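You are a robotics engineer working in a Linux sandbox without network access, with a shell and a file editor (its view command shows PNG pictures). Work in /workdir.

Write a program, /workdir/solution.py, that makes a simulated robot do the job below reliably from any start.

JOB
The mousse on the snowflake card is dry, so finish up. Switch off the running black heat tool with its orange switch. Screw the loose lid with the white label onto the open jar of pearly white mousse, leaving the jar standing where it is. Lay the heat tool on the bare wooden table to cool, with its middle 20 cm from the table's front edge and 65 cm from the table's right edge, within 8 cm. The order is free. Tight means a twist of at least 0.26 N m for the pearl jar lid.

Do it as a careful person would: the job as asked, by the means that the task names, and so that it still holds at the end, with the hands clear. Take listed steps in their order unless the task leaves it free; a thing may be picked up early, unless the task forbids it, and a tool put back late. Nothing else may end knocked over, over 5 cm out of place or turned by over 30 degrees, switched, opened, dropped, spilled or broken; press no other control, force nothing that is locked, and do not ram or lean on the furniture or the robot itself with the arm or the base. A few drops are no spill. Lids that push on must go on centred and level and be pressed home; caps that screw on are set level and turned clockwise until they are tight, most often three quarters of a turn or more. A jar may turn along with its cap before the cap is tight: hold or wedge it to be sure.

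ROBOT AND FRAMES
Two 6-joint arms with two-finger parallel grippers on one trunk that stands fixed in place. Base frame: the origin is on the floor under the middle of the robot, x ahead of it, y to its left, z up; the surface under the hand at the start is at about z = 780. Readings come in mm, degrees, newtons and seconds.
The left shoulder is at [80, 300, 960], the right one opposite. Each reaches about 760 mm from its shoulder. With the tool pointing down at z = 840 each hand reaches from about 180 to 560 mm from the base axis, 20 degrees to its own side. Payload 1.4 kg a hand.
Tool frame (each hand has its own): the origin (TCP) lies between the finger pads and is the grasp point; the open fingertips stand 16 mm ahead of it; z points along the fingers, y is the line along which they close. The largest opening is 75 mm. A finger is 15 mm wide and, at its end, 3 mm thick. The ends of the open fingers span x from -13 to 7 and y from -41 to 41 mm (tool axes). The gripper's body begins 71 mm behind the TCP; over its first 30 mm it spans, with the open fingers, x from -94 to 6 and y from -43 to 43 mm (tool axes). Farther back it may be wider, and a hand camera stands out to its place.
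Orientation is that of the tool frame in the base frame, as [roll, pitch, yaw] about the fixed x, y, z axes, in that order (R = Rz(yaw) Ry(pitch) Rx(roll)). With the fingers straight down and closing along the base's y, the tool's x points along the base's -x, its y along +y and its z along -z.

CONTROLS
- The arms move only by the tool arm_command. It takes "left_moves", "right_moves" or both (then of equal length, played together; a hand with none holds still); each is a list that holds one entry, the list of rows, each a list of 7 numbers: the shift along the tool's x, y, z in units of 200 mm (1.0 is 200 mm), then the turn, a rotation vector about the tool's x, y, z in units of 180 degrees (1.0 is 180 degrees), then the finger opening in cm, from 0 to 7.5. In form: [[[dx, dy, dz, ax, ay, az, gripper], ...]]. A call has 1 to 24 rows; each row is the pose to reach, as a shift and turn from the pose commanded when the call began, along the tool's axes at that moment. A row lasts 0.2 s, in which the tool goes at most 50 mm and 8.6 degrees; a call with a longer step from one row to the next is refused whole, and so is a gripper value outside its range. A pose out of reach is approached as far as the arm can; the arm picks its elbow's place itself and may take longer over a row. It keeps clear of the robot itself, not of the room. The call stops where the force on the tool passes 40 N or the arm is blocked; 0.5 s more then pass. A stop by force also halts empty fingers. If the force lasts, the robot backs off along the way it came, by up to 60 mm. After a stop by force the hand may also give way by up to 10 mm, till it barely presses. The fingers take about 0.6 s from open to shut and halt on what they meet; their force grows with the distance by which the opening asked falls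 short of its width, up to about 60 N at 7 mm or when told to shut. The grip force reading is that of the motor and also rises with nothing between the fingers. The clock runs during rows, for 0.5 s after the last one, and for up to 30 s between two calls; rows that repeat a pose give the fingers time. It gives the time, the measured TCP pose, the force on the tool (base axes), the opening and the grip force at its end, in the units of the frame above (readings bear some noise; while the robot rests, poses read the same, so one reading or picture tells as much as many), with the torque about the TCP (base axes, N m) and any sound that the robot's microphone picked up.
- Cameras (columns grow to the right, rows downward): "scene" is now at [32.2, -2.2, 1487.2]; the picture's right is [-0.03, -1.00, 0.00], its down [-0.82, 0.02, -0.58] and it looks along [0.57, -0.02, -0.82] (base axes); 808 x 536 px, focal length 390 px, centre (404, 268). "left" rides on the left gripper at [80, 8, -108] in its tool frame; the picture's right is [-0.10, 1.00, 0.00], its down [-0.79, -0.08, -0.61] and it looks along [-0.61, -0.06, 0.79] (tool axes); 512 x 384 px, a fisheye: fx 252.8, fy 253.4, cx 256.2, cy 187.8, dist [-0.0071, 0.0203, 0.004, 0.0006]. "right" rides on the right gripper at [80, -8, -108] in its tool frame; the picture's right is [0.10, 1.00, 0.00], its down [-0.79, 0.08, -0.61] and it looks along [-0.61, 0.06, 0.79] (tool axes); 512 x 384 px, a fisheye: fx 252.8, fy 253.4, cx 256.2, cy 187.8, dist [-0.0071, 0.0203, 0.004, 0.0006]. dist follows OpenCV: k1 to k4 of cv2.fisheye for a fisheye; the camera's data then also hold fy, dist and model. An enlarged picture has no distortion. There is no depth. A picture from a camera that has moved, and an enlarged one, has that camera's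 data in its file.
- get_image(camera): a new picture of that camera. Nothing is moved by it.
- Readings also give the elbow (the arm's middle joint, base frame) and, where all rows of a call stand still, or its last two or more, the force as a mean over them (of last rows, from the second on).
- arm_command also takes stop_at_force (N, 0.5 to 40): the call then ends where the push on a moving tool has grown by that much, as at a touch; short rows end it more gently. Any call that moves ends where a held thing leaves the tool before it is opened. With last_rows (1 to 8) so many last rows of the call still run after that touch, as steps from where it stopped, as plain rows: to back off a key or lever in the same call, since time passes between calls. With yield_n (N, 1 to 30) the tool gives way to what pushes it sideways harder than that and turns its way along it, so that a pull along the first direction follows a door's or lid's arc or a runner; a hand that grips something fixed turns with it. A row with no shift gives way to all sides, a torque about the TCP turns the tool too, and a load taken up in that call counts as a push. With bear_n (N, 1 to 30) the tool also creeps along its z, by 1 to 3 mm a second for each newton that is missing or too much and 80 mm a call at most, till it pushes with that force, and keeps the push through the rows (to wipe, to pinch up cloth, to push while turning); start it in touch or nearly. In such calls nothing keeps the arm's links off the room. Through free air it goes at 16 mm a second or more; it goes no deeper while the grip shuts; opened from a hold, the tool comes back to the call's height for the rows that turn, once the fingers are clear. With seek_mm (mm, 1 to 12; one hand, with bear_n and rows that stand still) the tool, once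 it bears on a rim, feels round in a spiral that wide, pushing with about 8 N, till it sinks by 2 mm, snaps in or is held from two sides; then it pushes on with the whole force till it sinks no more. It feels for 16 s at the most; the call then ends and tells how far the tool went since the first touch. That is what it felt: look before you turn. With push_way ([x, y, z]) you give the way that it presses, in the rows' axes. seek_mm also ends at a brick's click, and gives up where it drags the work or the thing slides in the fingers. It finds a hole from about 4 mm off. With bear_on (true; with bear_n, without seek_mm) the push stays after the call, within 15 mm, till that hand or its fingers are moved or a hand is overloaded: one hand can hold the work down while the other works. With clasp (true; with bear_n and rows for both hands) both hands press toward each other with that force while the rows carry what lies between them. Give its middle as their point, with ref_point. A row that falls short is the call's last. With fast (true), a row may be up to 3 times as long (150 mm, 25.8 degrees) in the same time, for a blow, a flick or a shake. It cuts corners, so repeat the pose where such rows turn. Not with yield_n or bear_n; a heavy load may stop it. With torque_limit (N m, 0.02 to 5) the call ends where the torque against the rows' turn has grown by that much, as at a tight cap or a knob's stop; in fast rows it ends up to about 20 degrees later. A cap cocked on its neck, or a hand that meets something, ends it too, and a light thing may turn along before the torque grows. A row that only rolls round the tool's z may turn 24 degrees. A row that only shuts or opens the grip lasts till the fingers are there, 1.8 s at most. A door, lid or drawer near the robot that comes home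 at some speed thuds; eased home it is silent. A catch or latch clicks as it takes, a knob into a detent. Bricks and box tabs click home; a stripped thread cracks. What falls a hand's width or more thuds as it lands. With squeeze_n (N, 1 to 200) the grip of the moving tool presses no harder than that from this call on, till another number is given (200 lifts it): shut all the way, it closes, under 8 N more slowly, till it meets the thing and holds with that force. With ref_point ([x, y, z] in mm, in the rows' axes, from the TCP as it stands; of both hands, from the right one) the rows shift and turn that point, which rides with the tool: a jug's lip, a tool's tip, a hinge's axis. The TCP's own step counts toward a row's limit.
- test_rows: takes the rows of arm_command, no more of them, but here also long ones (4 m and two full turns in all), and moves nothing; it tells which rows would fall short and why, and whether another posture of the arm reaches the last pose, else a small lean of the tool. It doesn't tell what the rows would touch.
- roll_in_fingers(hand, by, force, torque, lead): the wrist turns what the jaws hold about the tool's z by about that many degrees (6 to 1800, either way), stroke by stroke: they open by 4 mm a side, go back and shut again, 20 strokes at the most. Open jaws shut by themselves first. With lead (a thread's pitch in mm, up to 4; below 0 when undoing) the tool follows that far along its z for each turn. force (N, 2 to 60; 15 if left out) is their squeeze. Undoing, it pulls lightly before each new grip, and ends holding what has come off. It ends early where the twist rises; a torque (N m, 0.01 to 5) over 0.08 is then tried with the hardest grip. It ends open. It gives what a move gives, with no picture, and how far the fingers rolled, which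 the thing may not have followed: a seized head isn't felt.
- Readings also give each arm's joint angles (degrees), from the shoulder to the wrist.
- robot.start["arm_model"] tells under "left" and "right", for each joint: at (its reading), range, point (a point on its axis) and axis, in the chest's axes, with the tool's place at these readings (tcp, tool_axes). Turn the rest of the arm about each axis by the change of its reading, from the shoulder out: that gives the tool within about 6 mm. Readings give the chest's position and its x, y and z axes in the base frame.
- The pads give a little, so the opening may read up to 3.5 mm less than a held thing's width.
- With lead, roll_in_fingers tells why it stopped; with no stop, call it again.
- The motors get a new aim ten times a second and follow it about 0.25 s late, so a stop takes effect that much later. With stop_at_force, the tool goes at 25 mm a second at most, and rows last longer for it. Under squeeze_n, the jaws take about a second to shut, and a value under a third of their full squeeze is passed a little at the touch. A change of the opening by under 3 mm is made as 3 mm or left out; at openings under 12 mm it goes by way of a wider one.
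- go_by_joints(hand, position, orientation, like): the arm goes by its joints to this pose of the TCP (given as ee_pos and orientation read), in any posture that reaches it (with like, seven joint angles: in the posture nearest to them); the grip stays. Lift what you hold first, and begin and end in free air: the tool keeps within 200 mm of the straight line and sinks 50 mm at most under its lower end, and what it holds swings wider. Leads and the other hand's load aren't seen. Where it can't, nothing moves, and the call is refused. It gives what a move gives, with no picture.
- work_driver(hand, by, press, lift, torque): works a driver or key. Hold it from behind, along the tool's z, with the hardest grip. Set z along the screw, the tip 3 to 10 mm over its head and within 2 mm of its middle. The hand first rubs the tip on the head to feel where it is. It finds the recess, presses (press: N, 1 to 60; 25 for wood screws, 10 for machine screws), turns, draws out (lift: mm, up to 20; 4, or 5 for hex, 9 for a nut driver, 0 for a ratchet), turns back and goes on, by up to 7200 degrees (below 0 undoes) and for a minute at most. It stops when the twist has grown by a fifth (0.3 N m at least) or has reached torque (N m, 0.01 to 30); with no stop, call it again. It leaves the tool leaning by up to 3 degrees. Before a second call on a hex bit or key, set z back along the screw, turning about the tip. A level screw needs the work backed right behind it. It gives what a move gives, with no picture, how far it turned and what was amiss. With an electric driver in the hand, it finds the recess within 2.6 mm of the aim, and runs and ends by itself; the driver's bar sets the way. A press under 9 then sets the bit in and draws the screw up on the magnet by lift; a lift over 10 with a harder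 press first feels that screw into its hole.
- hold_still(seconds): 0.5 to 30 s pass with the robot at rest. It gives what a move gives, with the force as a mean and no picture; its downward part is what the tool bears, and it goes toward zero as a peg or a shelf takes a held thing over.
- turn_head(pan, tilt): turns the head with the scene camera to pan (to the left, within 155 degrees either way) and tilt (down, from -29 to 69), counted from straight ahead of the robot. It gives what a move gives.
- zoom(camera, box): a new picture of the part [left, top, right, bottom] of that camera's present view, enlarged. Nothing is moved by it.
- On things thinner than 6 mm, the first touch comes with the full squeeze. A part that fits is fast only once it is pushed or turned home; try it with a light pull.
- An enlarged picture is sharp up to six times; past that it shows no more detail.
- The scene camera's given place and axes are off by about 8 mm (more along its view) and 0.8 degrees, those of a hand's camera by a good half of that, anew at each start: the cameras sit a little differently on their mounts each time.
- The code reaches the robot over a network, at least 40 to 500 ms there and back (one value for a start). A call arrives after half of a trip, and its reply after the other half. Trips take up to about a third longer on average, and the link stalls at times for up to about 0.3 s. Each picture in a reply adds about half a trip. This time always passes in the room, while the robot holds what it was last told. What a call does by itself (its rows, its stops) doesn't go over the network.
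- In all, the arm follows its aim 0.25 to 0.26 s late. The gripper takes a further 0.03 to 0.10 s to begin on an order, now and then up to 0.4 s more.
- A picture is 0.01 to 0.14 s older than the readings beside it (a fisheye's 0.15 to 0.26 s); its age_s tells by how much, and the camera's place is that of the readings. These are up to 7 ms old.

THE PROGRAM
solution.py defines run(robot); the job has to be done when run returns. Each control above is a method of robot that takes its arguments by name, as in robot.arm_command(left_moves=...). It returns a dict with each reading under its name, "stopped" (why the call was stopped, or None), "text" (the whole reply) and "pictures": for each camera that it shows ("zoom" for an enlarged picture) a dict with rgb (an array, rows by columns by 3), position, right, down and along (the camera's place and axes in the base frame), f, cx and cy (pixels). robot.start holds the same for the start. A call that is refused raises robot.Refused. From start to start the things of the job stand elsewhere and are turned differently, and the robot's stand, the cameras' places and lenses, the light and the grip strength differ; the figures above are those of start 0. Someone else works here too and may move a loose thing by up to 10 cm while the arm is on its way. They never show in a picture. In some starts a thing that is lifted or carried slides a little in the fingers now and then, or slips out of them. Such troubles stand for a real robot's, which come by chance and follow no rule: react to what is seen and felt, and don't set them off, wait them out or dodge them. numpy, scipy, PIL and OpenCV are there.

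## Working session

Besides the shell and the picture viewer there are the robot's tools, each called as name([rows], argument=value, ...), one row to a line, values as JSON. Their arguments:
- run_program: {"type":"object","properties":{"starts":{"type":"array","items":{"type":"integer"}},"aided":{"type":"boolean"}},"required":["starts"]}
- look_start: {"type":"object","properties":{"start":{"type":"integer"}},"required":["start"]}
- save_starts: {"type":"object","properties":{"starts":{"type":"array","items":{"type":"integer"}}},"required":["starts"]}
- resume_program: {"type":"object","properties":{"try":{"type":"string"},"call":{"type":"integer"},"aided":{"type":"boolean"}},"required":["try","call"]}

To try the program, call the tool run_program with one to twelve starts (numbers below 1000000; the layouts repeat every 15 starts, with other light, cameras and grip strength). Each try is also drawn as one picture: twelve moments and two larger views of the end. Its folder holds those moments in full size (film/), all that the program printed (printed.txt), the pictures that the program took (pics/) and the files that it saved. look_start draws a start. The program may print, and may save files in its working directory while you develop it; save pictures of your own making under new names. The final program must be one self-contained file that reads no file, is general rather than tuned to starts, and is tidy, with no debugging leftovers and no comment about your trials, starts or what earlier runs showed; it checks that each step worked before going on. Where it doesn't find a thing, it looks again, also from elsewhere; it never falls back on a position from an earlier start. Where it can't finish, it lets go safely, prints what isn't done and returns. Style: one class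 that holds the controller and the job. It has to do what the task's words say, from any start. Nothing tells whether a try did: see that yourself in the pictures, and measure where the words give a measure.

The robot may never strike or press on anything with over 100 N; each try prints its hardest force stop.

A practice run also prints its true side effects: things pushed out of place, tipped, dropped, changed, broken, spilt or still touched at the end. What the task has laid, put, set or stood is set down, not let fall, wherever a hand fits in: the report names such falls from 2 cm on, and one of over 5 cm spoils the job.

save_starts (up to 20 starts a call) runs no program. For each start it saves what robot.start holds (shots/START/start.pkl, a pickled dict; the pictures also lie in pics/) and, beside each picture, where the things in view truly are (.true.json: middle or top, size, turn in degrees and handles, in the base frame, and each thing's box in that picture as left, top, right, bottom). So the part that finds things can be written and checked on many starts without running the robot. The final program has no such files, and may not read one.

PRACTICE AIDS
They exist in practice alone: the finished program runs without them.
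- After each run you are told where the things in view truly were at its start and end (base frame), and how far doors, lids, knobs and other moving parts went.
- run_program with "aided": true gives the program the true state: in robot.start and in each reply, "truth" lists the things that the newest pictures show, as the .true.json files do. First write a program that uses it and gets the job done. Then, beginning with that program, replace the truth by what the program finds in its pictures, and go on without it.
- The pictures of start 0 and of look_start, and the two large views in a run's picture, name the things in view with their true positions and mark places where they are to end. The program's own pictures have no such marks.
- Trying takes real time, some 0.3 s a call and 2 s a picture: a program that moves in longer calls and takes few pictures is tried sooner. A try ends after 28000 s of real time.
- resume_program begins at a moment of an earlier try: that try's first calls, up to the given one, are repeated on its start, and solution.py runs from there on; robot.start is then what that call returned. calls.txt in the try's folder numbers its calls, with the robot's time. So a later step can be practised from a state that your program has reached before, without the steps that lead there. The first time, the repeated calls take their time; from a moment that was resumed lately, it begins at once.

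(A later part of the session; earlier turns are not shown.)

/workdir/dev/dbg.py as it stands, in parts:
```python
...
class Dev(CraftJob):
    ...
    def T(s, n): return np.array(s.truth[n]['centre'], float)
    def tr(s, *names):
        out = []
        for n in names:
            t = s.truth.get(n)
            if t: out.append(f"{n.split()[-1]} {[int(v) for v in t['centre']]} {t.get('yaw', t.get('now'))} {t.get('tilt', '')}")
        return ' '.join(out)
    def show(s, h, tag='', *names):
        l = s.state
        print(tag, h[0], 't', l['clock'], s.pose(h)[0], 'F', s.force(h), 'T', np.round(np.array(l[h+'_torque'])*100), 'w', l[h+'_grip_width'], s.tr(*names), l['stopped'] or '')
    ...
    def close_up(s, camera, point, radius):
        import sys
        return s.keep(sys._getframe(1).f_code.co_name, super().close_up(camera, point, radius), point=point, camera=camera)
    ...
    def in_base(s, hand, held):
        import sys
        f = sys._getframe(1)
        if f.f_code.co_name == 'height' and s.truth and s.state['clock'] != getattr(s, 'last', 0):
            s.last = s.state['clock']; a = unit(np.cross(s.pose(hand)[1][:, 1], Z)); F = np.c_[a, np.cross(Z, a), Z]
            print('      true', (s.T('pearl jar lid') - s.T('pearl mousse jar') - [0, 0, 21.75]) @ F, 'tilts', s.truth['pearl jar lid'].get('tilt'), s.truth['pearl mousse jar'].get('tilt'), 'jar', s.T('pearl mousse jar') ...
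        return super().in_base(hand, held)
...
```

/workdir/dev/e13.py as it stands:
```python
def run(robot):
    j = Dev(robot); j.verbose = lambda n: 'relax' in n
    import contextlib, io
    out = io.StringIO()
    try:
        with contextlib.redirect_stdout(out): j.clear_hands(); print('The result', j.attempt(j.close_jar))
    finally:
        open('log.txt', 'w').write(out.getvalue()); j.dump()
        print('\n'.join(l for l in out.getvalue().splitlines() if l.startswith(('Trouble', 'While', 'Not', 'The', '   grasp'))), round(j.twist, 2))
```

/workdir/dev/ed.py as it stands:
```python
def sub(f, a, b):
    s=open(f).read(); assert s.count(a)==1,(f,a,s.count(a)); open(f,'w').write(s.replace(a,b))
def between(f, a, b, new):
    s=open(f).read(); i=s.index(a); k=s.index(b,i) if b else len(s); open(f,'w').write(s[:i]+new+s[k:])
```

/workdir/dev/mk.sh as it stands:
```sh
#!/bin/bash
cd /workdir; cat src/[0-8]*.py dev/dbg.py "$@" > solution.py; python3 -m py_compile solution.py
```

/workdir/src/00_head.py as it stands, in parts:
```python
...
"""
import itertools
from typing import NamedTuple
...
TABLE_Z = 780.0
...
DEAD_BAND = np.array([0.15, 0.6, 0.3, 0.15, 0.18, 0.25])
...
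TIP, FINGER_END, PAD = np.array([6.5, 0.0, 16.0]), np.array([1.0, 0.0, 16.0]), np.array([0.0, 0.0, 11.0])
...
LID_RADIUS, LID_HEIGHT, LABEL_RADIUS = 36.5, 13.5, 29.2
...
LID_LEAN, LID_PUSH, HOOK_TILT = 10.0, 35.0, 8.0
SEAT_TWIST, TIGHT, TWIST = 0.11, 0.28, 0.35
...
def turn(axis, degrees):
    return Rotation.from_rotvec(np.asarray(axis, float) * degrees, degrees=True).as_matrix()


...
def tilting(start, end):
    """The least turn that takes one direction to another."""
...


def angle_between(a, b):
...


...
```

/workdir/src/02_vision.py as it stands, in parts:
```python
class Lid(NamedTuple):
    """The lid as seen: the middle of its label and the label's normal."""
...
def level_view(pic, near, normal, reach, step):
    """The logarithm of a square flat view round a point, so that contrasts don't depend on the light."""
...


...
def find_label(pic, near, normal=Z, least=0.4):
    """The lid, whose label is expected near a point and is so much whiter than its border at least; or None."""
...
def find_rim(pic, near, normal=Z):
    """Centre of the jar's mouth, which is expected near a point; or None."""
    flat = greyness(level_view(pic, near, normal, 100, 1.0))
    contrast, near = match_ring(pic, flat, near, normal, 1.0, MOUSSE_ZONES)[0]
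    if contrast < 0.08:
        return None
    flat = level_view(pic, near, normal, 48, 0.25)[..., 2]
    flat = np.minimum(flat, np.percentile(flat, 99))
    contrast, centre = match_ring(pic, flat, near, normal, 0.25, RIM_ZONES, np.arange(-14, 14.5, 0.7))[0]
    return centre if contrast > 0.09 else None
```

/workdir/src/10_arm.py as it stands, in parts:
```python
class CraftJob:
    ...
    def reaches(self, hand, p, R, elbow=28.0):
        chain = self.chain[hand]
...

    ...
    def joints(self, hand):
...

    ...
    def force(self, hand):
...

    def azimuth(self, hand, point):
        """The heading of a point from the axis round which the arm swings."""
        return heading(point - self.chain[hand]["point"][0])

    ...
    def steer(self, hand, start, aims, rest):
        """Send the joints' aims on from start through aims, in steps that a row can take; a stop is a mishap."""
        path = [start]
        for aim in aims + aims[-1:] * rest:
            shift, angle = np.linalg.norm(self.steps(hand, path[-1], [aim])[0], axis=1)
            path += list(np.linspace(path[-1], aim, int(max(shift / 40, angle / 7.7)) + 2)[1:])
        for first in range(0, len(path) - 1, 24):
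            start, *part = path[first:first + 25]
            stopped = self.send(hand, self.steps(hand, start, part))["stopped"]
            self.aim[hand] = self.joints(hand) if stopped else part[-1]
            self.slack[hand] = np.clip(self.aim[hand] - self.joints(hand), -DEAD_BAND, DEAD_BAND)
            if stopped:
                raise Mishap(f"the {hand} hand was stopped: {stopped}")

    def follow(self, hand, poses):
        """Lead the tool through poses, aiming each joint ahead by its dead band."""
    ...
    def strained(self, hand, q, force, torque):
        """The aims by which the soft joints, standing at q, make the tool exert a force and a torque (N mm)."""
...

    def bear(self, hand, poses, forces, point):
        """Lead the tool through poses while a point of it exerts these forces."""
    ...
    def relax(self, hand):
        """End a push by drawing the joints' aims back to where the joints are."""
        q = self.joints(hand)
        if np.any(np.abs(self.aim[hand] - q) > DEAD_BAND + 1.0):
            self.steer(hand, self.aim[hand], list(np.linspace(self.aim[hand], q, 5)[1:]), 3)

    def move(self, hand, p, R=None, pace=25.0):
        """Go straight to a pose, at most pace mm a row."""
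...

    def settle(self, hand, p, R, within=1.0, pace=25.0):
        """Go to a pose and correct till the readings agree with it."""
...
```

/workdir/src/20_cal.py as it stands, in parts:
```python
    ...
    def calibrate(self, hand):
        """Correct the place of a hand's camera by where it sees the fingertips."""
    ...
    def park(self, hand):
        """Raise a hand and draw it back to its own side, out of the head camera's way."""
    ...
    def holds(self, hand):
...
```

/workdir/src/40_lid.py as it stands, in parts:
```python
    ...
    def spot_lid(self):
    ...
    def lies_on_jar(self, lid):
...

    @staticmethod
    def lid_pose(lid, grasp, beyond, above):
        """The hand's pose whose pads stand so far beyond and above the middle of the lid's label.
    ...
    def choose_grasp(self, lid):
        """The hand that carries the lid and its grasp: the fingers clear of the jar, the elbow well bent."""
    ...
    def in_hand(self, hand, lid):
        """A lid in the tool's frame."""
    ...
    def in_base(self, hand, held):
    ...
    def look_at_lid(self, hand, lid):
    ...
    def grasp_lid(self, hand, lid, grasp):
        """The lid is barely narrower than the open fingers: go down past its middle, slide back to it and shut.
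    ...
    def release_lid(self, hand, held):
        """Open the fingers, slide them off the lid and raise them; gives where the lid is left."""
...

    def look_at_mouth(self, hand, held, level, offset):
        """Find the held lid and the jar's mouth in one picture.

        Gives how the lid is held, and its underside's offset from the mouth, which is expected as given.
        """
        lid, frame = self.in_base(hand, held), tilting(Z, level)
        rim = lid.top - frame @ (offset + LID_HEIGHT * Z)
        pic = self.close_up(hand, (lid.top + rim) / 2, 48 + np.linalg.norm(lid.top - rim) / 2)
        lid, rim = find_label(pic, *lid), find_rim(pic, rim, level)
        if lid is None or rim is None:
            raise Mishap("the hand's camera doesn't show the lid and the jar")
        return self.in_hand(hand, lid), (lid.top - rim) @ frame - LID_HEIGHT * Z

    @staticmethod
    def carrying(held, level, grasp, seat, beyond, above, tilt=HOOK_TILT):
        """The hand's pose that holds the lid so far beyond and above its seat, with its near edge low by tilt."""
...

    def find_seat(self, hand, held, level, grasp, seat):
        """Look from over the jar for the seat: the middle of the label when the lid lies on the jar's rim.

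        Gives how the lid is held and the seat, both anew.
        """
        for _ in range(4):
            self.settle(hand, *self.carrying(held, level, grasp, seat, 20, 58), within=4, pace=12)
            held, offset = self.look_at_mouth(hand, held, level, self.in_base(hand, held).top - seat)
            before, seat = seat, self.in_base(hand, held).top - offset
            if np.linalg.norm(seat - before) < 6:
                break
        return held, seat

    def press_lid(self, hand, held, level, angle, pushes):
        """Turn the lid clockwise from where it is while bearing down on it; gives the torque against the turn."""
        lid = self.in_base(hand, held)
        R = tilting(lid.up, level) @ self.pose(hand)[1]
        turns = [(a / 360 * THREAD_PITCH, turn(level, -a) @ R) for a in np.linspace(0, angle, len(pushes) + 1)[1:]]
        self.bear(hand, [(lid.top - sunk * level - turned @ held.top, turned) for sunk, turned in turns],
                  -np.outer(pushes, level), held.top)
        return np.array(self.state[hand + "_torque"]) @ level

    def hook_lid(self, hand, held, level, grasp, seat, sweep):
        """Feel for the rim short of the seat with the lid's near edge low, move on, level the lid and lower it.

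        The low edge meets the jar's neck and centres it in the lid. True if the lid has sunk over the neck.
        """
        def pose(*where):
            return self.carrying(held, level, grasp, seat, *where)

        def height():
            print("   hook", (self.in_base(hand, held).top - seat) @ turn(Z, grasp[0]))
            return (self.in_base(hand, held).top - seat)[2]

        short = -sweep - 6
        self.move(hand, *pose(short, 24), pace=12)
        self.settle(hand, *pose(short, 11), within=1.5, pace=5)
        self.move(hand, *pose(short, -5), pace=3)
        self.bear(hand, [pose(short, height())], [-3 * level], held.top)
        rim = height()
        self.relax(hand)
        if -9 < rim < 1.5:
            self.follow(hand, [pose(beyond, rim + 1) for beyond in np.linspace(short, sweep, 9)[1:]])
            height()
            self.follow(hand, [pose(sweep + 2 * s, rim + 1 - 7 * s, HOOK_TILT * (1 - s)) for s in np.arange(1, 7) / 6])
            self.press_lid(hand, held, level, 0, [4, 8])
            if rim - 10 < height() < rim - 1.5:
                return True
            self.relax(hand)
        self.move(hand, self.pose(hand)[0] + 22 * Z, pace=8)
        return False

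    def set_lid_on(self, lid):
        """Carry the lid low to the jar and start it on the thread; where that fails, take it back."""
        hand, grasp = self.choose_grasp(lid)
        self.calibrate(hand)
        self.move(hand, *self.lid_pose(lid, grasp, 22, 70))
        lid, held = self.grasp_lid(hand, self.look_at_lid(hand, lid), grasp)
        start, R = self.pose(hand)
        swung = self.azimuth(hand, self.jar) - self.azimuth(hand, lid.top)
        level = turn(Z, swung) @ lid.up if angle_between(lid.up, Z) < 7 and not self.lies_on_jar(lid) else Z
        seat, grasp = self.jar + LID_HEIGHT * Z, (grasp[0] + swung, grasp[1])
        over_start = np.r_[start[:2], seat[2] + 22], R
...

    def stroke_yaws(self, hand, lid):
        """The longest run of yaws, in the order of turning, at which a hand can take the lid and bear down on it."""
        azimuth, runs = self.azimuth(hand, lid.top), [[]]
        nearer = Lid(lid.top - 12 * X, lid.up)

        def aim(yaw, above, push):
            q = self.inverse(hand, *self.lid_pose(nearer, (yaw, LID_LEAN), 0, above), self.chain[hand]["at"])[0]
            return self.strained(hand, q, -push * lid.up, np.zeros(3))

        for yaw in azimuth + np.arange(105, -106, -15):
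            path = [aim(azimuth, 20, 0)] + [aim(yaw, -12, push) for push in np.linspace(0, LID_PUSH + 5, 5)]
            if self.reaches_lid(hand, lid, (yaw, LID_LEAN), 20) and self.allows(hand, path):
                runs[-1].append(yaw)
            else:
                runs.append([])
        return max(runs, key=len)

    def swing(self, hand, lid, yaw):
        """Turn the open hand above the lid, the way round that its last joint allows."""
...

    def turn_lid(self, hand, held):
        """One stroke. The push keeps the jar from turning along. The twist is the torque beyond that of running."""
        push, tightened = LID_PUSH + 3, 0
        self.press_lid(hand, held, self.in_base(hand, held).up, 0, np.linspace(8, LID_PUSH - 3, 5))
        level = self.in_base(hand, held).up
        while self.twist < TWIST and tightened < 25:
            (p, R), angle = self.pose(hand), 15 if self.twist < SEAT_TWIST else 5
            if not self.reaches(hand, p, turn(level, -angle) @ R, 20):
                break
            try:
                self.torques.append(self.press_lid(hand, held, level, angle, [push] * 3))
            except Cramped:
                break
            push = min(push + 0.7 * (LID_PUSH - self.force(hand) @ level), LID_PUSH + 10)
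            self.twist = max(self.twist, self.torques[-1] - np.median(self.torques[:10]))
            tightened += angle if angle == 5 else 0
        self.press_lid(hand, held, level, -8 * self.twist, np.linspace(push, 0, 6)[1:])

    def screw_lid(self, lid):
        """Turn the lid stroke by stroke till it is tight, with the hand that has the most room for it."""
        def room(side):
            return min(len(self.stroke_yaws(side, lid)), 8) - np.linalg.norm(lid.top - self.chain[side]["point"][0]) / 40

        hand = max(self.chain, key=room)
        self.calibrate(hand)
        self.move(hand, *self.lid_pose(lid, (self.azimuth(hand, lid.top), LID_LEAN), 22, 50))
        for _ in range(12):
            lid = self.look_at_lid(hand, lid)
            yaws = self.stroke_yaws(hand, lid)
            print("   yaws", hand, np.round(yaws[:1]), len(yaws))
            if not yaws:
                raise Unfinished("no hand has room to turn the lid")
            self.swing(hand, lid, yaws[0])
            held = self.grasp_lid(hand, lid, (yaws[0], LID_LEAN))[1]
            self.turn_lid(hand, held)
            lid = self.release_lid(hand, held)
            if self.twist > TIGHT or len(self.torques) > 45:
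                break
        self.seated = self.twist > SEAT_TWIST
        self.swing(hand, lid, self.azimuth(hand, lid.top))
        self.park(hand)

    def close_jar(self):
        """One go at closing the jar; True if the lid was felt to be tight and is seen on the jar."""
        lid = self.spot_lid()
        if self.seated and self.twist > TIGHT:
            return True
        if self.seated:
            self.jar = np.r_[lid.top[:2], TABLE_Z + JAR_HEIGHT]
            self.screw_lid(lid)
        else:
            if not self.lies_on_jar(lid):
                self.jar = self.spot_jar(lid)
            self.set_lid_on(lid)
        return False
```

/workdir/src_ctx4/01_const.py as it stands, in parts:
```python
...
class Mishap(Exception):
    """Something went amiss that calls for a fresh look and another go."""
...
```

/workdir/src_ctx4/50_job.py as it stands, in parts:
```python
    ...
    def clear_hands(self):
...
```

```bash
cd /workdir && cat > dev/e18.py <<'E'
class D2(Dev):
    limit = None
    def send(s, hand, steps, **o):
        if s.limit: o['torque_limit'] = s.limit
        return super().send(hand, steps, **o)
def run(robot):
    j = D2(robot); j.verbose = lambda n: False; j.loud = False
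    j.clear_hands(); j.seated = True
    lid = j.spot_lid(); j.jar = np.r_[lid.top[:2], 810]
    hand = 'right'
    j.calibrate(hand)
    j.move(hand, *j.lid_pose(lid, (j.azimuth(hand, lid.top), LID_LEAN), 22, 50))
    lid = j.look_at_lid(hand, lid)
    yaws = j.stroke_yaws(hand, lid); print(yaws)
    j.swing(hand, lid, yaws[0])
    # free-air torque
    for k in range(4):
        (p, R) = j.pose(hand); held = j.in_hand(hand, lid)
        t = CraftJob.press_lid(j, hand, Lid(PAD, held.up), lid.up, 15, [0] * 3); print('free', round(t, 2), end=' ')
    j.swing(hand, lid, yaws[0])
    held = j.grasp_lid(hand, lid, (yaws[0], LID_LEAN))[1]
    push = LID_PUSH + 3
    for L in (0.18, 0.22, 0.26, 0.30, 0.34):
        j.press_lid(hand, held, j.in_base(hand, held).up, 0, np.linspace(8, LID_PUSH - 1, 5))
        level = j.in_base(hand, held).up
        j.show(hand, f'\nL {L}', 'pearl jar lid', 'pearl mousse jar')
        j.limit = L
        try: j.press_lid(hand, held, level, 18, [push] * 9)
        except Mishap as e: print(j.state['text'][:420])
        j.limit = None
        j.show(hand, '  after', 'pearl jar lid', 'pearl mousse jar')
        j.press_lid(hand, held, level, -3, [20, 10, 5])
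    j.press_lid(hand, held, level, 0, [3, 0])
    j.release_lid(hand, held); j.park(hand)
E
dev/mk.sh dev/e18.py
```

```text
(no output)
```

resume_program(try="032_start10", call=285, aided=true)

```text
start 10: the program ran to its end; ended at 439 s after 86 calls; force stops 5, the hardest at 44 N; side effects: none; picture: runs/033_start10/film.png
truly, at the start (base frame, mm): heat tool switch middle [567.0, -103.0, 841.0], turned to 14.0 degrees (shut 0.0, open 14.0); pearl mousse jar middle [413.0, -17.0, 795.0], turned -124.0 degrees; heat tool middle [591.0, -78.0, 813.0], turned 45.0 degrees; craft table middle [652.0, 0.0, 390.0], turned -90.0 degrees; pearl jar lid middle [390.0, 160.0, 787.0], turned -90.0 degrees; craft spatula middle [350.0, 404.0, 786.0], turned -90.0 degrees; plain teal card middle [545.0, 385.0, 780.0], its own corners [[486.0, 451.0, 780.0], [496.0, 311.0, 780.0], [604.0, 319.0, 780.0], [594.0, 459.0, 780.0]], 100% lying open; heat tool cord middle [605.0, -409.0, 788.0]; right tape strip middle [633.0, -132.0, 789.0], turned -90.0 degrees; white card middle [680.0, 390.0, 780.0], its own corners [[632.0, 464.0, 780.0], [620.0, 325.0, 780.0], [728.0, 316.0, 780.0], [740.0, 455.0, 780.0]], 100% lying open; wire stand middle [632.0, -102.0, 813.0], turned to 0.0 degrees (shut 0.0, open 65.0); snowflake stencil middle [627.0, -57.0, 787.0], turned -84.0 degrees; heat tool plug middle [630.0, -575.0, 828.0], turned -90.0 degrees; left tape strip middle [593.0, 4.0, 789.0], turned -90.0 degrees; teal snowflake card middle [662.0, 46.0, 787.0], its own corners [[575.0, 62.0, 787.0], [668.0, -43.0, 788.0], [748.0, 29.0, 787.0], [656.0, 134.0, 787.0]], 100% lying open; far tape strip middle [713.0, -35.0, 789.0], turned -90.0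 degrees
truly, at the end (base frame, mm): heat tool switch middle [567.0, -103.0, 841.0], turned to 14.0 degrees (shut 0.0, open 14.0); pearl mousse jar middle [428.0, -25.0, 795.0], turned -147.0 degrees; heat tool middle [591.0, -78.0, 813.0], turned 45.0 degrees; craft table middle [652.0, 0.0, 390.0], turned -90.0 degrees; craft spatula middle [350.0, 404.0, 786.0], turned -90.0 degrees; plain teal card middle [545.0, 385.0, 780.0], its own corners [[486.0, 451.0, 780.0], [496.0, 311.0, 780.0], [604.0, 319.0, 780.0], [594.0, 459.0, 780.0]], 100% lying open; heat tool cord middle [605.0, -409.0, 788.0]; heat tool plug middle [630.0, -575.0, 828.0], turned -90.0 degrees; pearl jar lid middle [428.0, -25.0, 806.0], turned -23.0 degrees; white card middle [680.0, 390.0, 780.0], its own corners [[632.0, 464.0, 780.0], [620.0, 325.0, 780.0], [728.0, 316.0, 780.0], [740.0, 455.0, 780.0]], 100% lying open
truly, parts that move: heat tool switch turns from 0 (shut) to 14 (open) degrees: 14 at the start, 14 to 14 on the way, 14 at the end; wire stand turns from 0 (shut) to 65 (open) degrees: 0 at the start, 0 to 0 on the way, 0 at the end
1.9 lid [423, -24, 807] -28.0 2 jar [422, -25, 796] -152.0 2 
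clock: 407.6
left_ee_pos: [269.7, 400.8, 899.7]
left_orientation: [-179.5, -0.1, 179.8]
left_wrist_force: [-1.2, -0.3, -0.9]
left_torque: [-0.01, -0.01, 0.01]
left_grip_width: 75.0
left_finger_force: 0.1
left_joint angles: [-21.9, 3.5, 0.0, 119.6, 57.2, 89.6, -22.1]
left_elbow: [93.1, 312.8, 1224.2]
right_ee_pos: [418.3, -20.0, 819.2]
right_orientation: [178.8, 10.2, -42.4]
right_wrist_force: [0.3, -0.5, 3.9]
right_t
  after r t 407.6 [418.3 -20.  819.2] F [ 0.3 -0.5  3.9] T [ 7. -2. -9.] w 71.9 lid [423, -24, 807] -29.0 2 jar [423, -24, 796] -153.0 2 stopped in row 3 (right hand): the force on the tool passed its limit at 43 N (the readings are from after the stop); the commanded pose is now the measured one

L 0.3 r t 412.8 [414.4 -22.1 808.5] F [-3.  -3.7 33.2] T [ 71. -85.   3.] w 71.9 lid [424, -24, 808] -27.0 2 jar [424, -24, 796] -151.0 2 
clock: 414.2
left_ee_pos: [269.8, 400.9, 899.8]
left_orientation: [-179.5, -0.1, 179.9]
left_wrist_force: [-1.3, -0.9, -0.5]
left_torque: [0.03, -0.01, 0.01]
left_grip_width: 75.0
left_finger_force: 0.1
left_joint angles: [-21.9, 3.5, 0.0, 119.6, 57.2, 89.6, -22.1]
left_elbow: [93.1, 312.8, 1224.2]
right_ee_pos: [420.2, -20.0, 819.8]
right_orientation: [177.9, 10.1, -40.7]
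right_wrist_force: [-0.3, 0.3, 4.2]
right_to
  after r t 414.2 [420.2 -20.  819.8] F [-0.3  0.3  4.2] T [ 7. -7.  0.] w 71.9 lid [425, -24, 808] -27.0 3 jar [425, -24, 796] -151.0 2 stopped in row 2 (right hand): the force on the tool passed its limit at 44 N (the readings are from after the stop); the commanded pose is now the measured one

L 0.34 r t 419.4 [418.  -22.9 809.5] F [ 1.2  1.1 33.7] T [ 72. -91.   5.] w 71.9 lid [427, -24, 809] -25.0 4 jar [426, -25, 797] -149.0 4 
clock: 420.9
left_ee_pos: [270.3, 401.0, 899.7]
left_orientation: [-179.5, 0.0, 179.8]
left_wrist_force: [0.4, -0.3, 0.1]
left_torque: [0.02, 0.0, 0.02]
left_grip_width: 75.0
left_finger_force: 0.1
left_joint angles: [-21.9, 3.5, 0.0, 119.6, 57.1, 89.6, -22.1]
left_elbow: [93.1, 312.9, 1224.1]
right_ee_pos: [422.2, -20.0, 820.3]
right_orientation: [176.4, 10.2, -39.6]
right_wrist_force: [1.6, 2.0, 4.1]
right_torque: 
  after r t 420.9 [422.2 -20.  820.3] F [1.6 2.  4.1] T [ 11. -13.  -7.] w 71.9 lid [427, -23, 809] -26.0 4 jar [427, -24, 797] -150.0 4 stopped in row 3 (right hand): the force on the tool passed its limit at 42 N (the readings are from after the stop); the commanded pose is now the measured one
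```

```bash
cd /workdir && grep -E "free|^L |after|^\[" runs/033_start10/printed.txt | cut -c1-170; cat > /tmp/p.py <<'E'
exec(open('/workdir/dev/ed.py').read())
f='/workdir/dev/e18.py'
between(f,"    push = LID_PUSH + 3\n","    j.press_lid(hand, held, level, 0, [3, 0])",'''    level = j.in_base(hand, held).up
    push = 32
    for L in (0.18, 0.22, 0.26, 0.30, 0.34):
        j.press_lid(hand, held, level, 0, np.linspace(8, push - 2, 5))
        j.show(hand, f'L {L}', 'pearl jar lid', 'pearl mousse jar')
        for k in range(3):
            j.limit = L
            try: j.press_lid(hand, held, level, 10, [push] * 5)
            except Mishap as e: print(e); break
            finally: j.limit = None
            j.show(hand, '  on', 'pearl jar lid', 'pearl mousse jar')
            push += 0.7 * (35 - j.force(hand) @ level)
            j.press_lid(hand, held, level, -2, [push] * 2)
            j.show(hand, '  back')
        j.show(hand, '  after', 'pearl jar lid', 'pearl mousse jar')
        j.press_lid(hand, held, level, -3, [20, 10, 5])
''')
sub(f,"    # free-air torque\n    for k in range(4):","    for k in range(0):")
sub(f,"    j.swing(hand, lid, yaws[0])\n    held =","    held =")
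E
python3 /tmp/p.py; dev/mk.sh dev/e18.py
```

```text
[np.float64(143.36568138078587), np.float64(128.36568138078587), np.float64(113.36568138078589), np.float64(98.36568138078589), np.float64(83.36568138078589), np.float64(
free 0.04 free 0.04 free 0.03 free 0.04 
L 0.18 r t 391.5 [409.1 -21.2 808.4] F [ 0.5  0.7 30. ] T [ -9. -11.   2.] w 71.9 lid [418, -22, 806] -23.0 0 jar [418, -22, 795] -148.0 0 
  after r t 394.2 [415.  -20.  818.6] F [ 1.5 -0.1  4.6] T [5. 5. 1.] w 71.9 lid [419, -24, 807] -32.0 0 jar [419, -24, 795] -155.0 0 stopped in row 7 (right hand): the t
L 0.22 r t 399.4 [411.2 -23.5 807.8] F [ 0.  -0.3 33.8] T [  58. -105.    4.] w 71.9 lid [420, -25, 807] -30.0 1 jar [420, -25, 795] -154.0 1 
  after r t 400.8 [416.4 -20.6 818.3] F [1.1 0.8 4. ] T [15.  0. -9.] w 71.9 lid [421, -24, 807] -31.0 0 jar [421, -24, 795] -154.0 0 stopped in row 2 (right hand): the f
L 0.26 r t 406.0 [412.7 -22.3 808.2] F [-2.4 -2.5 33.5] T [ 70. -95.  -1.] w 71.9 lid [423, -24, 807] -28.0 2 jar [422, -25, 796] -152.0 2 
  after r t 407.6 [418.3 -20.  819.2] F [ 0.3 -0.5  3.9] T [ 7. -2. -9.] w 71.9 lid [423, -24, 807] -29.0 2 jar [423, -24, 796] -153.0 2 stopped in row 3 (right hand): th
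L 0.3 r t 412.8 [414.4 -22.1 808.5] F [-3.  -3.7 33.2] T [ 71. -85.   3.] w 71.9 lid [424, -24, 808] -27.0 2 jar [424, -24, 796] -151.0 2 
  after r t 414.2 [420.2 -20.  819.8] F [-0.3  0.3  4.2] T [ 7. -7.  0.] w 71.9 lid [425, -24, 808] -27.0 3 jar [425, -24, 796] -151.0 2 stopped in row 2 (right hand): th
L 0.34 r t 419.4 [418.  -22.9 809.5] F [ 1.2  1.1 33.7] T [ 72. -91.   5.] w 71.9 lid [427, -24, 809] -25.0 4 jar [426, -25, 797] -149.0 4 
  after r t 420.9 [422.2 -20.  820.3] F [1.6 2.  4.1] T [ 11. -13.  -7.] w 71.9 lid [427, -23, 809] -26.0 4 jar [427, -24, 797] -150.0 4 stopped in row 3 (right hand): th
```

resume_program(try="032_start10", call=285, aided=true)

```text
start 10: the program ran to its end; ended at 433 s after 81 calls; force stops 4, the hardest at 42 N; side effects: none; picture: runs/034_start10/film.png
truly, at the start (base frame, mm): heat tool switch middle [567.0, -103.0, 841.0], turned to 14.0 degrees (shut 0.0, open 14.0); pearl mousse jar middle [413.0, -17.0, 795.0], turned -124.0 degrees; heat tool middle [591.0, -78.0, 813.0], turned 45.0 degrees; craft table middle [652.0, 0.0, 390.0], turned -90.0 degrees; pearl jar lid middle [390.0, 160.0, 787.0], turned -90.0 degrees; craft spatula middle [350.0, 404.0, 786.0], turned -90.0 degrees; plain teal card middle [545.0, 385.0, 780.0], its own corners [[486.0, 451.0, 780.0], [496.0, 311.0, 780.0], [604.0, 319.0, 780.0], [594.0, 459.0, 780.0]], 100% lying open; heat tool cord middle [605.0, -409.0, 788.0]; right tape strip middle [633.0, -132.0, 789.0], turned -90.0 degrees; white card middle [680.0, 390.0, 780.0], its own corners [[632.0, 464.0, 780.0], [620.0, 325.0, 780.0], [728.0, 316.0, 780.0], [740.0, 455.0, 780.0]], 100% lying open; wire stand middle [632.0, -102.0, 813.0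], turned to 0.0 degrees (shut 0.0, open 65.0); snowflake stencil middle [627.0, -57.0, 787.0], turned -84.0 degrees; heat tool plug middle [630.0, -575.0, 828.0], turned -90.0 degrees; left tape strip middle [593.0, 4.0, 789.0], turned -90.0 degrees; teal snowflake card middle [662.0, 46.0, 787.0], its own corners [[575.0, 62.0, 787.0], [668.0, -43.0, 788.0], [748.0, 29.0, 787.0], [656.0, 134.0, 787.0]], 100% lying open; far tape strip middle [713.0, -35.0, 789.0], turned -90.0 degrees
truly, at the end (base frame, mm): heat tool switch middle [567.0, -103.0, 841.0], turned to 14.0 degrees (shut 0.0, open 14.0); pearl mousse jar middle [424.0, -59.0, 795.0], turned -161.0 degrees; heat tool middle [591.0, -78.0, 813.0], turned 45.0 degrees; craft table middle [652.0, 0.0, 390.0], turned -90.0 degrees; craft spatula middle [350.0, 404.0, 786.0], turned -90.0 degrees; plain teal card middle [545.0, 385.0, 780.0], its own corners [[486.0, 451.0, 780.0], [496.0, 311.0, 780.0], [604.0, 319.0, 780.0], [594.0, 459.0, 780.0]], 100% lying open; heat tool cord middle [605.0, -409.0, 788.0]; pearl jar lid middle [424.0, -59.0, 806.0], turned -36.0 degrees; heat tool plug middle [630.0, -575.0, 828.0], turned -90.0 degrees; white card middle [680.0, 390.0, 780.0], its own corners [[632.0, 464.0, 780.0], [620.0, 325.0, 780.0], [728.0, 316.0, 780.0], [740.0, 455.0, 780.0]], 100% lying open
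truly, parts that move: heat tool switch turns from 0 (shut) to 14 (open) degrees: 14 at the start, 14 to 14 on the way, 14 at the end; wire stand turns from 0 (shut) to 65 (open) degrees: 0 at the start, 0 to 0 on the way, 0 at the end
 0.22 r t 394.1 [413.  -34.2 808.9] F [-1.8 -1.2 32.1] T [ 21. -66.  -2.] w 71.9 lid [421, -35, 806] -33.0 0 jar [421, -35, 795] -158.0 0 
the right hand was stopped: stopped in row 4 (right hand): the force on the tool passed its limit at 40 N (the readings are from after the stop); the commanded pose is now the measured one
  after r t 395.8 [417.3 -36.3 819.6] F [1.6 0.8 5.6] T [ 0. 14. -6.] w 71.9 lid [421, -40, 807] -36.0 1 jar [421, -40, 796] -161.0 1 stopped in row 4 (right hand): the force on the tool passed its limit at 40 N (the readings are from after the stop); the commanded pose is now the measured one
L 0.26 r t 400.9 [413.8 -38.9 808.7] F [-1.6 -1.7 33. ] T [ 43. -98.   1.] w 71.9 lid [422, -40, 806] -33.0 0 jar [422, -40, 795] -158.0 0 
the right hand was stopped: stopped in row 3 (right hand): the force on the tool passed its limit at 42 N (the readings are from after the stop); the commanded pose is now the measured one
  after r t 402.6 [419.5 -40.8 819.5] F [0.9 0.8 3.5] T [-3.  9. -1.] w 71.9 lid [423, -45, 807] -35.0 1 jar [423, -45, 796] -160.0 1 stopped in row 3 (right hand): the force on the tool passed its limit at 42 N (the readings are from after the stop); the commanded pose is now the measured one
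L 0.3 r t 407.8 [415.6 -44.1 808.9] F [ 0.2  0.1 31.8] T [ -8. -43.  -4.] w 71.9 lid [424, -45, 806] -33.0 0 jar [424, -45, 795] -158.0 0 
the right hand was stopped: stopped in row 6 (right hand): the force on the tool passed its limit at 41 N (the readings are from after the stop); the commanded pose is now the measured one
  after r t 410.0 [421.5 -48.5 819.8] F [ 0.8 -1.4  3.3] T [-5.  7.  3.] w 71.9 lid [425, -52, 807] -40.0 1 jar [425, -53, 796] -165.0 1 stopped in row 6 (right hand): the force on the tool passed its limit at 41 N (the readings are from after the stop); the commanded pose is now the measured one
L 0.34 r t 415.1 [415.4 -51.2 809.1] F [ 5.5  2.9 33.5] T [-60.  50.   7.] w 71.9 lid [424, -53, 806] -37.0 0 jar [424, -53, 795] -162.0 0 
the right hand was stopped: stopped in row 2 (right hand): the force on the tool passed its limit at 42 N (the readings are from after the stop); the commanded pose is now the measured one
  after r t 416.6 [418.7 -54.3 819.5] F [-2.5 -3.   4. ] T [ 9.  4. -2.] w 71.9 lid [422, -58, 807] -38.0 1 jar [422, -59, 796] -163.0 1 stopped in row 2 (right hand): the force on the tool passed its limit at 42 N (the readings are from after the stop); the commanded pose is now the measured one
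```

```bash
cd /workdir && head -12 runs/034_start10/printed.txt | cut -c1-330; grep -m1 "after" runs/033_start10/printed.txt | cut -c130-500
```

```text
[np.float64(143.3409831721978), np.float64(128.3409831721978), np.float64(113.34098317219782), np.float64(98.34098317219782), np.float64(83.34098317219782), np.float64(68.34098317219782), np.float64(53.340983172197824), np.float64(38.340983172197824), np.float64(23.340983172197824), np.float64(8.340983172197824), np.float64(-6.6
L 0.18 r t 381.1 [411.3 -22.2 811.5] F [-0.9 -1.  26.3] T [-3. -7. -7.] w 71.9 lid [419, -22, 806] -22.0 0 jar [419, -22, 795] -147.0 0 
  on r t 383.8 [410.8 -26.1 809.5] F [ 1.6 -0.7 31.3] T [-42.  79.  17.] w 71.9 lid [419, -27, 807] -31.0 1 jar [420, -27, 795] -155.0 0 
  back r t 385.9 [410.9 -27.2 809.3] F [ 2.3  2.9 34. ] T [-81.  48.  -7.] w 71.9  
the right hand was stopped: stopped in row 6 (right hand): the torque grew by the amount asked; the commanded pose is now the measured one
  after r t 388.9 [416.1 -30.3 819.8] F [-0.6 -1.2  3.8] T [-1. 10.  3.] w 71.9 lid [419, -34, 807] -36.0 1 jar [420, -34, 796] -161.0 1 stopped in row 6 (right hand): the torque grew by the amount asked; the commanded pose is now the measured one
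L 0.22 r t 394.1 [413.  -34.2 808.9] F [-1.8 -1.2 32.1] T [ 21. -66.  -2.] w 71.9 lid [421, -35, 806] -33.0 0 jar [421, -35, 795] -158.0 0 
the right hand was stopped: stopped in row 4 (right hand): the force on the tool passed its limit at 40 N (the readings are from after the stop); the commanded pose is now the measured one
  after r t 395.8 [417.3 -36.3 819.6] F [1.6 0.8 5.6] T [ 0. 14. -6.] w 71.9 lid [421, -40, 807] -36.0 1 jar [421, -40, 796] -161.0 1 stopped in row 4 (right hand): the force on the tool passed its limit at 40 N (the readings are from after the stop); the commanded pose is now the measured one
L 0.26 r t 400.9 [413.8 -38.9 808.7] F [-1.6 -1.7 33. ] T [ 43. -98.   1.] w 71.9 lid [422, -40, 806] -33.0 0 jar [422, -40, 795] -158.0 0 
the right hand was stopped: stopped in row 3 (right hand): the force on the tool passed its limit at 42 N (the readings are from after the stop); the commanded pose is now the measured one
  after r t 402.6 [419.5 -40.8 819.5] F [0.9 0.8 3.5] T [-3.  9. -1.] w 71.9 lid [423, -45, 807] -35.0 1 jar [423, -45, 796] -160.0 1 stopped in row 3 (right hand): the force on the tool passed its limit at 42 N (the readings are from after the stop); the commanded pose is now the measured one
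.0 0 stopped in row 7 (right hand): the torque grew by the amount asked; the commanded pose is now the measured one
```

```bash
cd /workdir && cp -r src src_ctx5 && cat > /tmp/p.py <<'E'
exec(open('/workdir/dev/ed.py').read())
f='/workdir/src/02_vision.py'
sub(f,"level_view(pic, near, normal, 48, 0.25)","level_view(pic, near, normal, 55, 0.25)")
sub(f,"centre if contrast > 0.09 else None","centre if contrast > 0.1 else None")
f='/workdir/src/10_arm.py'
sub(f,'''            self.aim[hand] = self.joints(hand) if stopped else part[-1]
            self.slack[hand] = np.clip(self.aim[hand] - self.joints(hand), -DEAD_BAND, DEAD_BAND)
''','''            q = self.joints(hand)
            self.aim[hand] = self.strained(hand, q, -self.force(hand), -1000 * self.torque(hand)) if stopped else part[-1]
            self.slack[hand] = np.clip(self.aim[hand] - q, -DEAD_BAND, DEAD_BAND)
''')
sub(f,'''    def azimuth(self''','''    def torque(self, hand):
        return np.array(self.state[hand + "_torque"], float)

    def azimuth(self''')
f='/workdir/src/40_lid.py'
sub(f,'return np.array(self.state[hand + "_torque"]) @ level','return self.torque(hand) @ level')
s=open(f).read(); i=s.index("    def stroke_yaws"); s=s[:i]+s[i:].replace("LID_LEAN","0"); open(f,'w').write(s)
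between(f,"    def turn_lid","    def screw_lid",'''    def turn_lid(self, hand, held):
        """One stroke. The push keeps the jar from turning along. The twist is the torque beyond that of running."""
        push, tightened = LID_PUSH - 3, 0
        for pushes in (np.linspace(8, push, 5), [push]):
            self.press_lid(hand, held, self.in_base(hand, held).up, 0, pushes)
        level = self.in_base(hand, held).up
        while self.twist < TWIST and tightened < 40:
            (p, R), angle = self.pose(hand), 15 if self.twist < SEAT_TWIST else 5
            push = min(push + 0.7 * (LID_PUSH - self.force(hand) @ level), LID_PUSH + 10)
            if not self.reaches(hand, p, turn(level, -angle) @ R, 20):
                break
            try:
                self.torques.append(self.press_lid(hand, held, level, angle, [push] * 3))
            except Cramped:
                break
            self.twist = max(self.twist, self.torques[-1] - np.median(self.torques[:10]))
            tightened += angle if angle == 5 else 0
        self.press_lid(hand, held, level, -8 * self.twist, np.linspace(push, 0, 6)[1:])

''')
between(f,"    def find_seat","    def press_lid",'''    def find_seat(self, hand, held, level, grasp, seat):
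        """Look from over the jar for the seat: the middle of the label when the lid lies on the jar's rim.

        Gives how the lid is held and the seat, both anew.
        """
        near, far = (20, 58), (36, 76)
        where = near
        for _ in range(5):
            self.settle(hand, *self.carrying(held, level, grasp, seat, *where), within=4, pace=12)
            held, offset = self.look_at_mouth(hand, held, level, self.in_base(hand, held).top - seat)
            if offset is None and where == far:
                break
            if offset is not None:
                before, seat = seat, self.in_base(hand, held).top - offset
                if where == near and np.linalg.norm(seat - before) < 6:
                    return held, seat
            where = far if offset is None else near
        raise Mishap("the hand's camera doesn't show the jar's mouth")

''')
between(f,"    def look_at_mouth","    @staticmethod\n    def carrying",'''    def look_at_mouth(self, hand, held, level, offset):
        """Find the held lid and the jar's mouth in one picture.

        Gives how the lid is held, and its underside's offset from the mouth (expected as given) or None.
        """
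        lid, frame = self.in_base(hand, held), tilting(Z, level)
        rim = lid.top - frame @ (offset + LID_HEIGHT * Z)
        pic = self.close_up(hand, (lid.top + rim) / 2, 48 + np.linalg.norm(lid.top - rim) / 2)
        lid, rim = find_label(pic, *lid), find_rim(pic, rim, level)
        if lid is None or not self.holds(hand):
            raise Mishap("the lid has slipped")
        return self.in_hand(hand, lid), None if rim is None else (lid.top - rim) @ frame - LID_HEIGHT * Z

''')
between(f,"    def hook_lid","    def stroke_yaws",'''    def hook_lid(self, hand, held, level, grasp, seat, sweep):
        """Feel for the rim short of the seat with the lid's near edge low, move on, level the lid and turn it in.

        The low edge meets the jar's neck and centres it in the lid. True if the lid has sunk over the neck.
        """
        def pose(*where):
            return self.carrying(held, level, grasp, seat, *where)

        def height():
            return (self.in_base(hand, held).top - seat)[2]

        short = -sweep - 6
        self.move(hand, *pose(short, 24), pace=12)
        self.settle(hand, *pose(short, 11), within=1.5, pace=5)
        self.move(hand, *pose(short, -5), pace=3)
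        self.bear(hand, [pose(short, height())], [-3 * level], held.top)
        rim = height()
        self.relax(hand)
        if -9 < rim < 1.5:
            self.follow(hand, [pose(beyond, rim + 1) for beyond in np.linspace(short, sweep, 9)[1:]])
            self.follow(hand, [pose(sweep + 2 * s, rim + 1 - 7 * s, HOOK_TILT * (1 - s)) for s in np.arange(1, 7) / 6])
            self.press_lid(hand, held, level, 0, [4, 8])
            if height() > rim - 13:
                with contextlib.suppress(Mishap):  # A lid that snaps down stops the call.
                    self.press_lid(hand, held, level, 20, [14] * 4)
                self.press_lid(hand, held, level, 0, [9, 4, 0])
                if rim - 12 < height() < rim - 2.2:
                    return True
            self.relax(hand)
        self.move(hand, self.pose(hand)[0] + 22 * Z, pace=8)
        return False

    def set_lid_on(self, spotted):
        """Carry the lid low to the jar and start it on the thread; where that fails, set it down again."""
        hand, grasp = self.choose_grasp(spotted)
        self.calibrate(hand)
        self.move(hand, *self.lid_pose(spotted, grasp, 22, 70))
        lid, held = self.grasp_lid(hand, self.look_at_lid(hand, spotted), grasp)
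        swung = self.azimuth(hand, self.jar) - self.azimuth(hand, lid.top)
        level, seat = Z, self.jar + LID_HEIGHT * Z
        if angle_between(lid.up, Z) < 7 and not self.lies_on_jar(lid):
            level = turn(Z, swung) @ lid.up
            seat += lid.top - spotted.top if np.linalg.norm(lid.top - spotted.top) < 22 else 0
        (p, R), grasp = self.pose(hand), (grasp[0] + swung, grasp[1])
        retreat = np.r_[p[:2], seat[2] + 22], R
        self.settle(hand, *retreat, within=5, pace=8)
        try:
            for sweep in (5, 9, 12):
                held, seat = self.find_seat(hand, held, level, grasp, seat)
                self.seated = True
                if self.hook_lid(hand, held, level, grasp, seat, sweep):
                    break
            else:
                self.seated = False
                raise Mishap("the lid doesn't go over the jar's neck")
        except Mishap:
            if self.holds(hand):
                retreat = self.carrying(held, level, grasp, seat, 0, 22, 0) if self.seated else retreat
                self.relax(hand)
                self.move(hand, np.r_[self.pose(hand)[0][:2], retreat[0][2]], pace=8)
                self.move(hand, *retreat, pace=12)
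            raise
        self.release_lid(hand, held)
        self.park(hand)

''')
sub(f,'''            lid = self.look_at_lid(hand, lid)
            yaws = self.stroke_yaws(hand, lid)
            print("   yaws", hand, np.round(yaws[:1]), len(yaws))
''','''            lid = self.look_at_lid(hand, lid)
            if lid.top[2] < TABLE_Z + LID_HEIGHT + 11:
                self.seated, self.jar = False, None
                raise Mishap("the lid lies on the table")
            yaws = self.stroke_yaws(hand, lid)
''')
sub(f,'''            self.set_lid_on(lid)
''','''            self.torques, self.twist = [], 0.0
            self.set_lid_on(lid)
''')
sub('/workdir/src/00_head.py',"import itertools","import contextlib\nimport itertools")
f='/workdir/dev/dbg.py'
sub(f,"*names):\n        l = s.state","*names):\n        l = s.state")
sub(f,"'F', s.force(hand) @ F, end='')","'F', s.force(hand) @ F, 'read', (super().in_base(hand, held).top - f.f_locals['seat']) @ F)")
E
python3 /tmp/p.py; cat dev/e13.py; cat > dev/e19.py <<'E'
TWIST = 0.55
E
dev/mk.sh dev/e13.py dev/e19.py
```

```text
def run(robot):
    j = Dev(robot); j.verbose = lambda n: 'relax' in n
    import contextlib, io
    out = io.StringIO()
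    try:
        with contextlib.redirect_stdout(out): j.clear_hands(); print('The result', j.attempt(j.close_jar))
    finally:
        open('log.txt', 'w').write(out.getvalue()); j.dump()
        print('\n'.join(l for l in out.getvalue().splitlines() if l.startswith(('Trouble', 'While', 'Not', 'The', '   grasp'))), round(j.twist, 2))
```

```bash
cd /workdir && cat > /tmp/p.py <<'E'
exec(open('/workdir/dev/ed.py').read())
f='/workdir/src/40_lid.py'
sub(f,'''            for sweep in (5, 9, 12):
                held, seat = self.find_seat(hand, held, level, grasp, seat)
                self.seated = True
                if self.hook_lid(hand, held, level, grasp, seat, sweep):
                    break
            else:
                self.seated = False
                raise''','''            held, seat = self.find_seat(hand, held, level, grasp, seat)
            for sweep in (5, 9, 12):
                self.seated = True  # Till the open mouth is seen again, the lid may have caught.
                if self.hook_lid(hand, held, level, grasp, seat, sweep):
                    break
                held, seat = self.find_seat(hand, held, level, grasp, seat)
                self.seated = False
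            else:
                raise''')
E
python3 /tmp/p.py; dev/mk.sh dev/e13.py dev/e19.py
```

```text
(no output)
```

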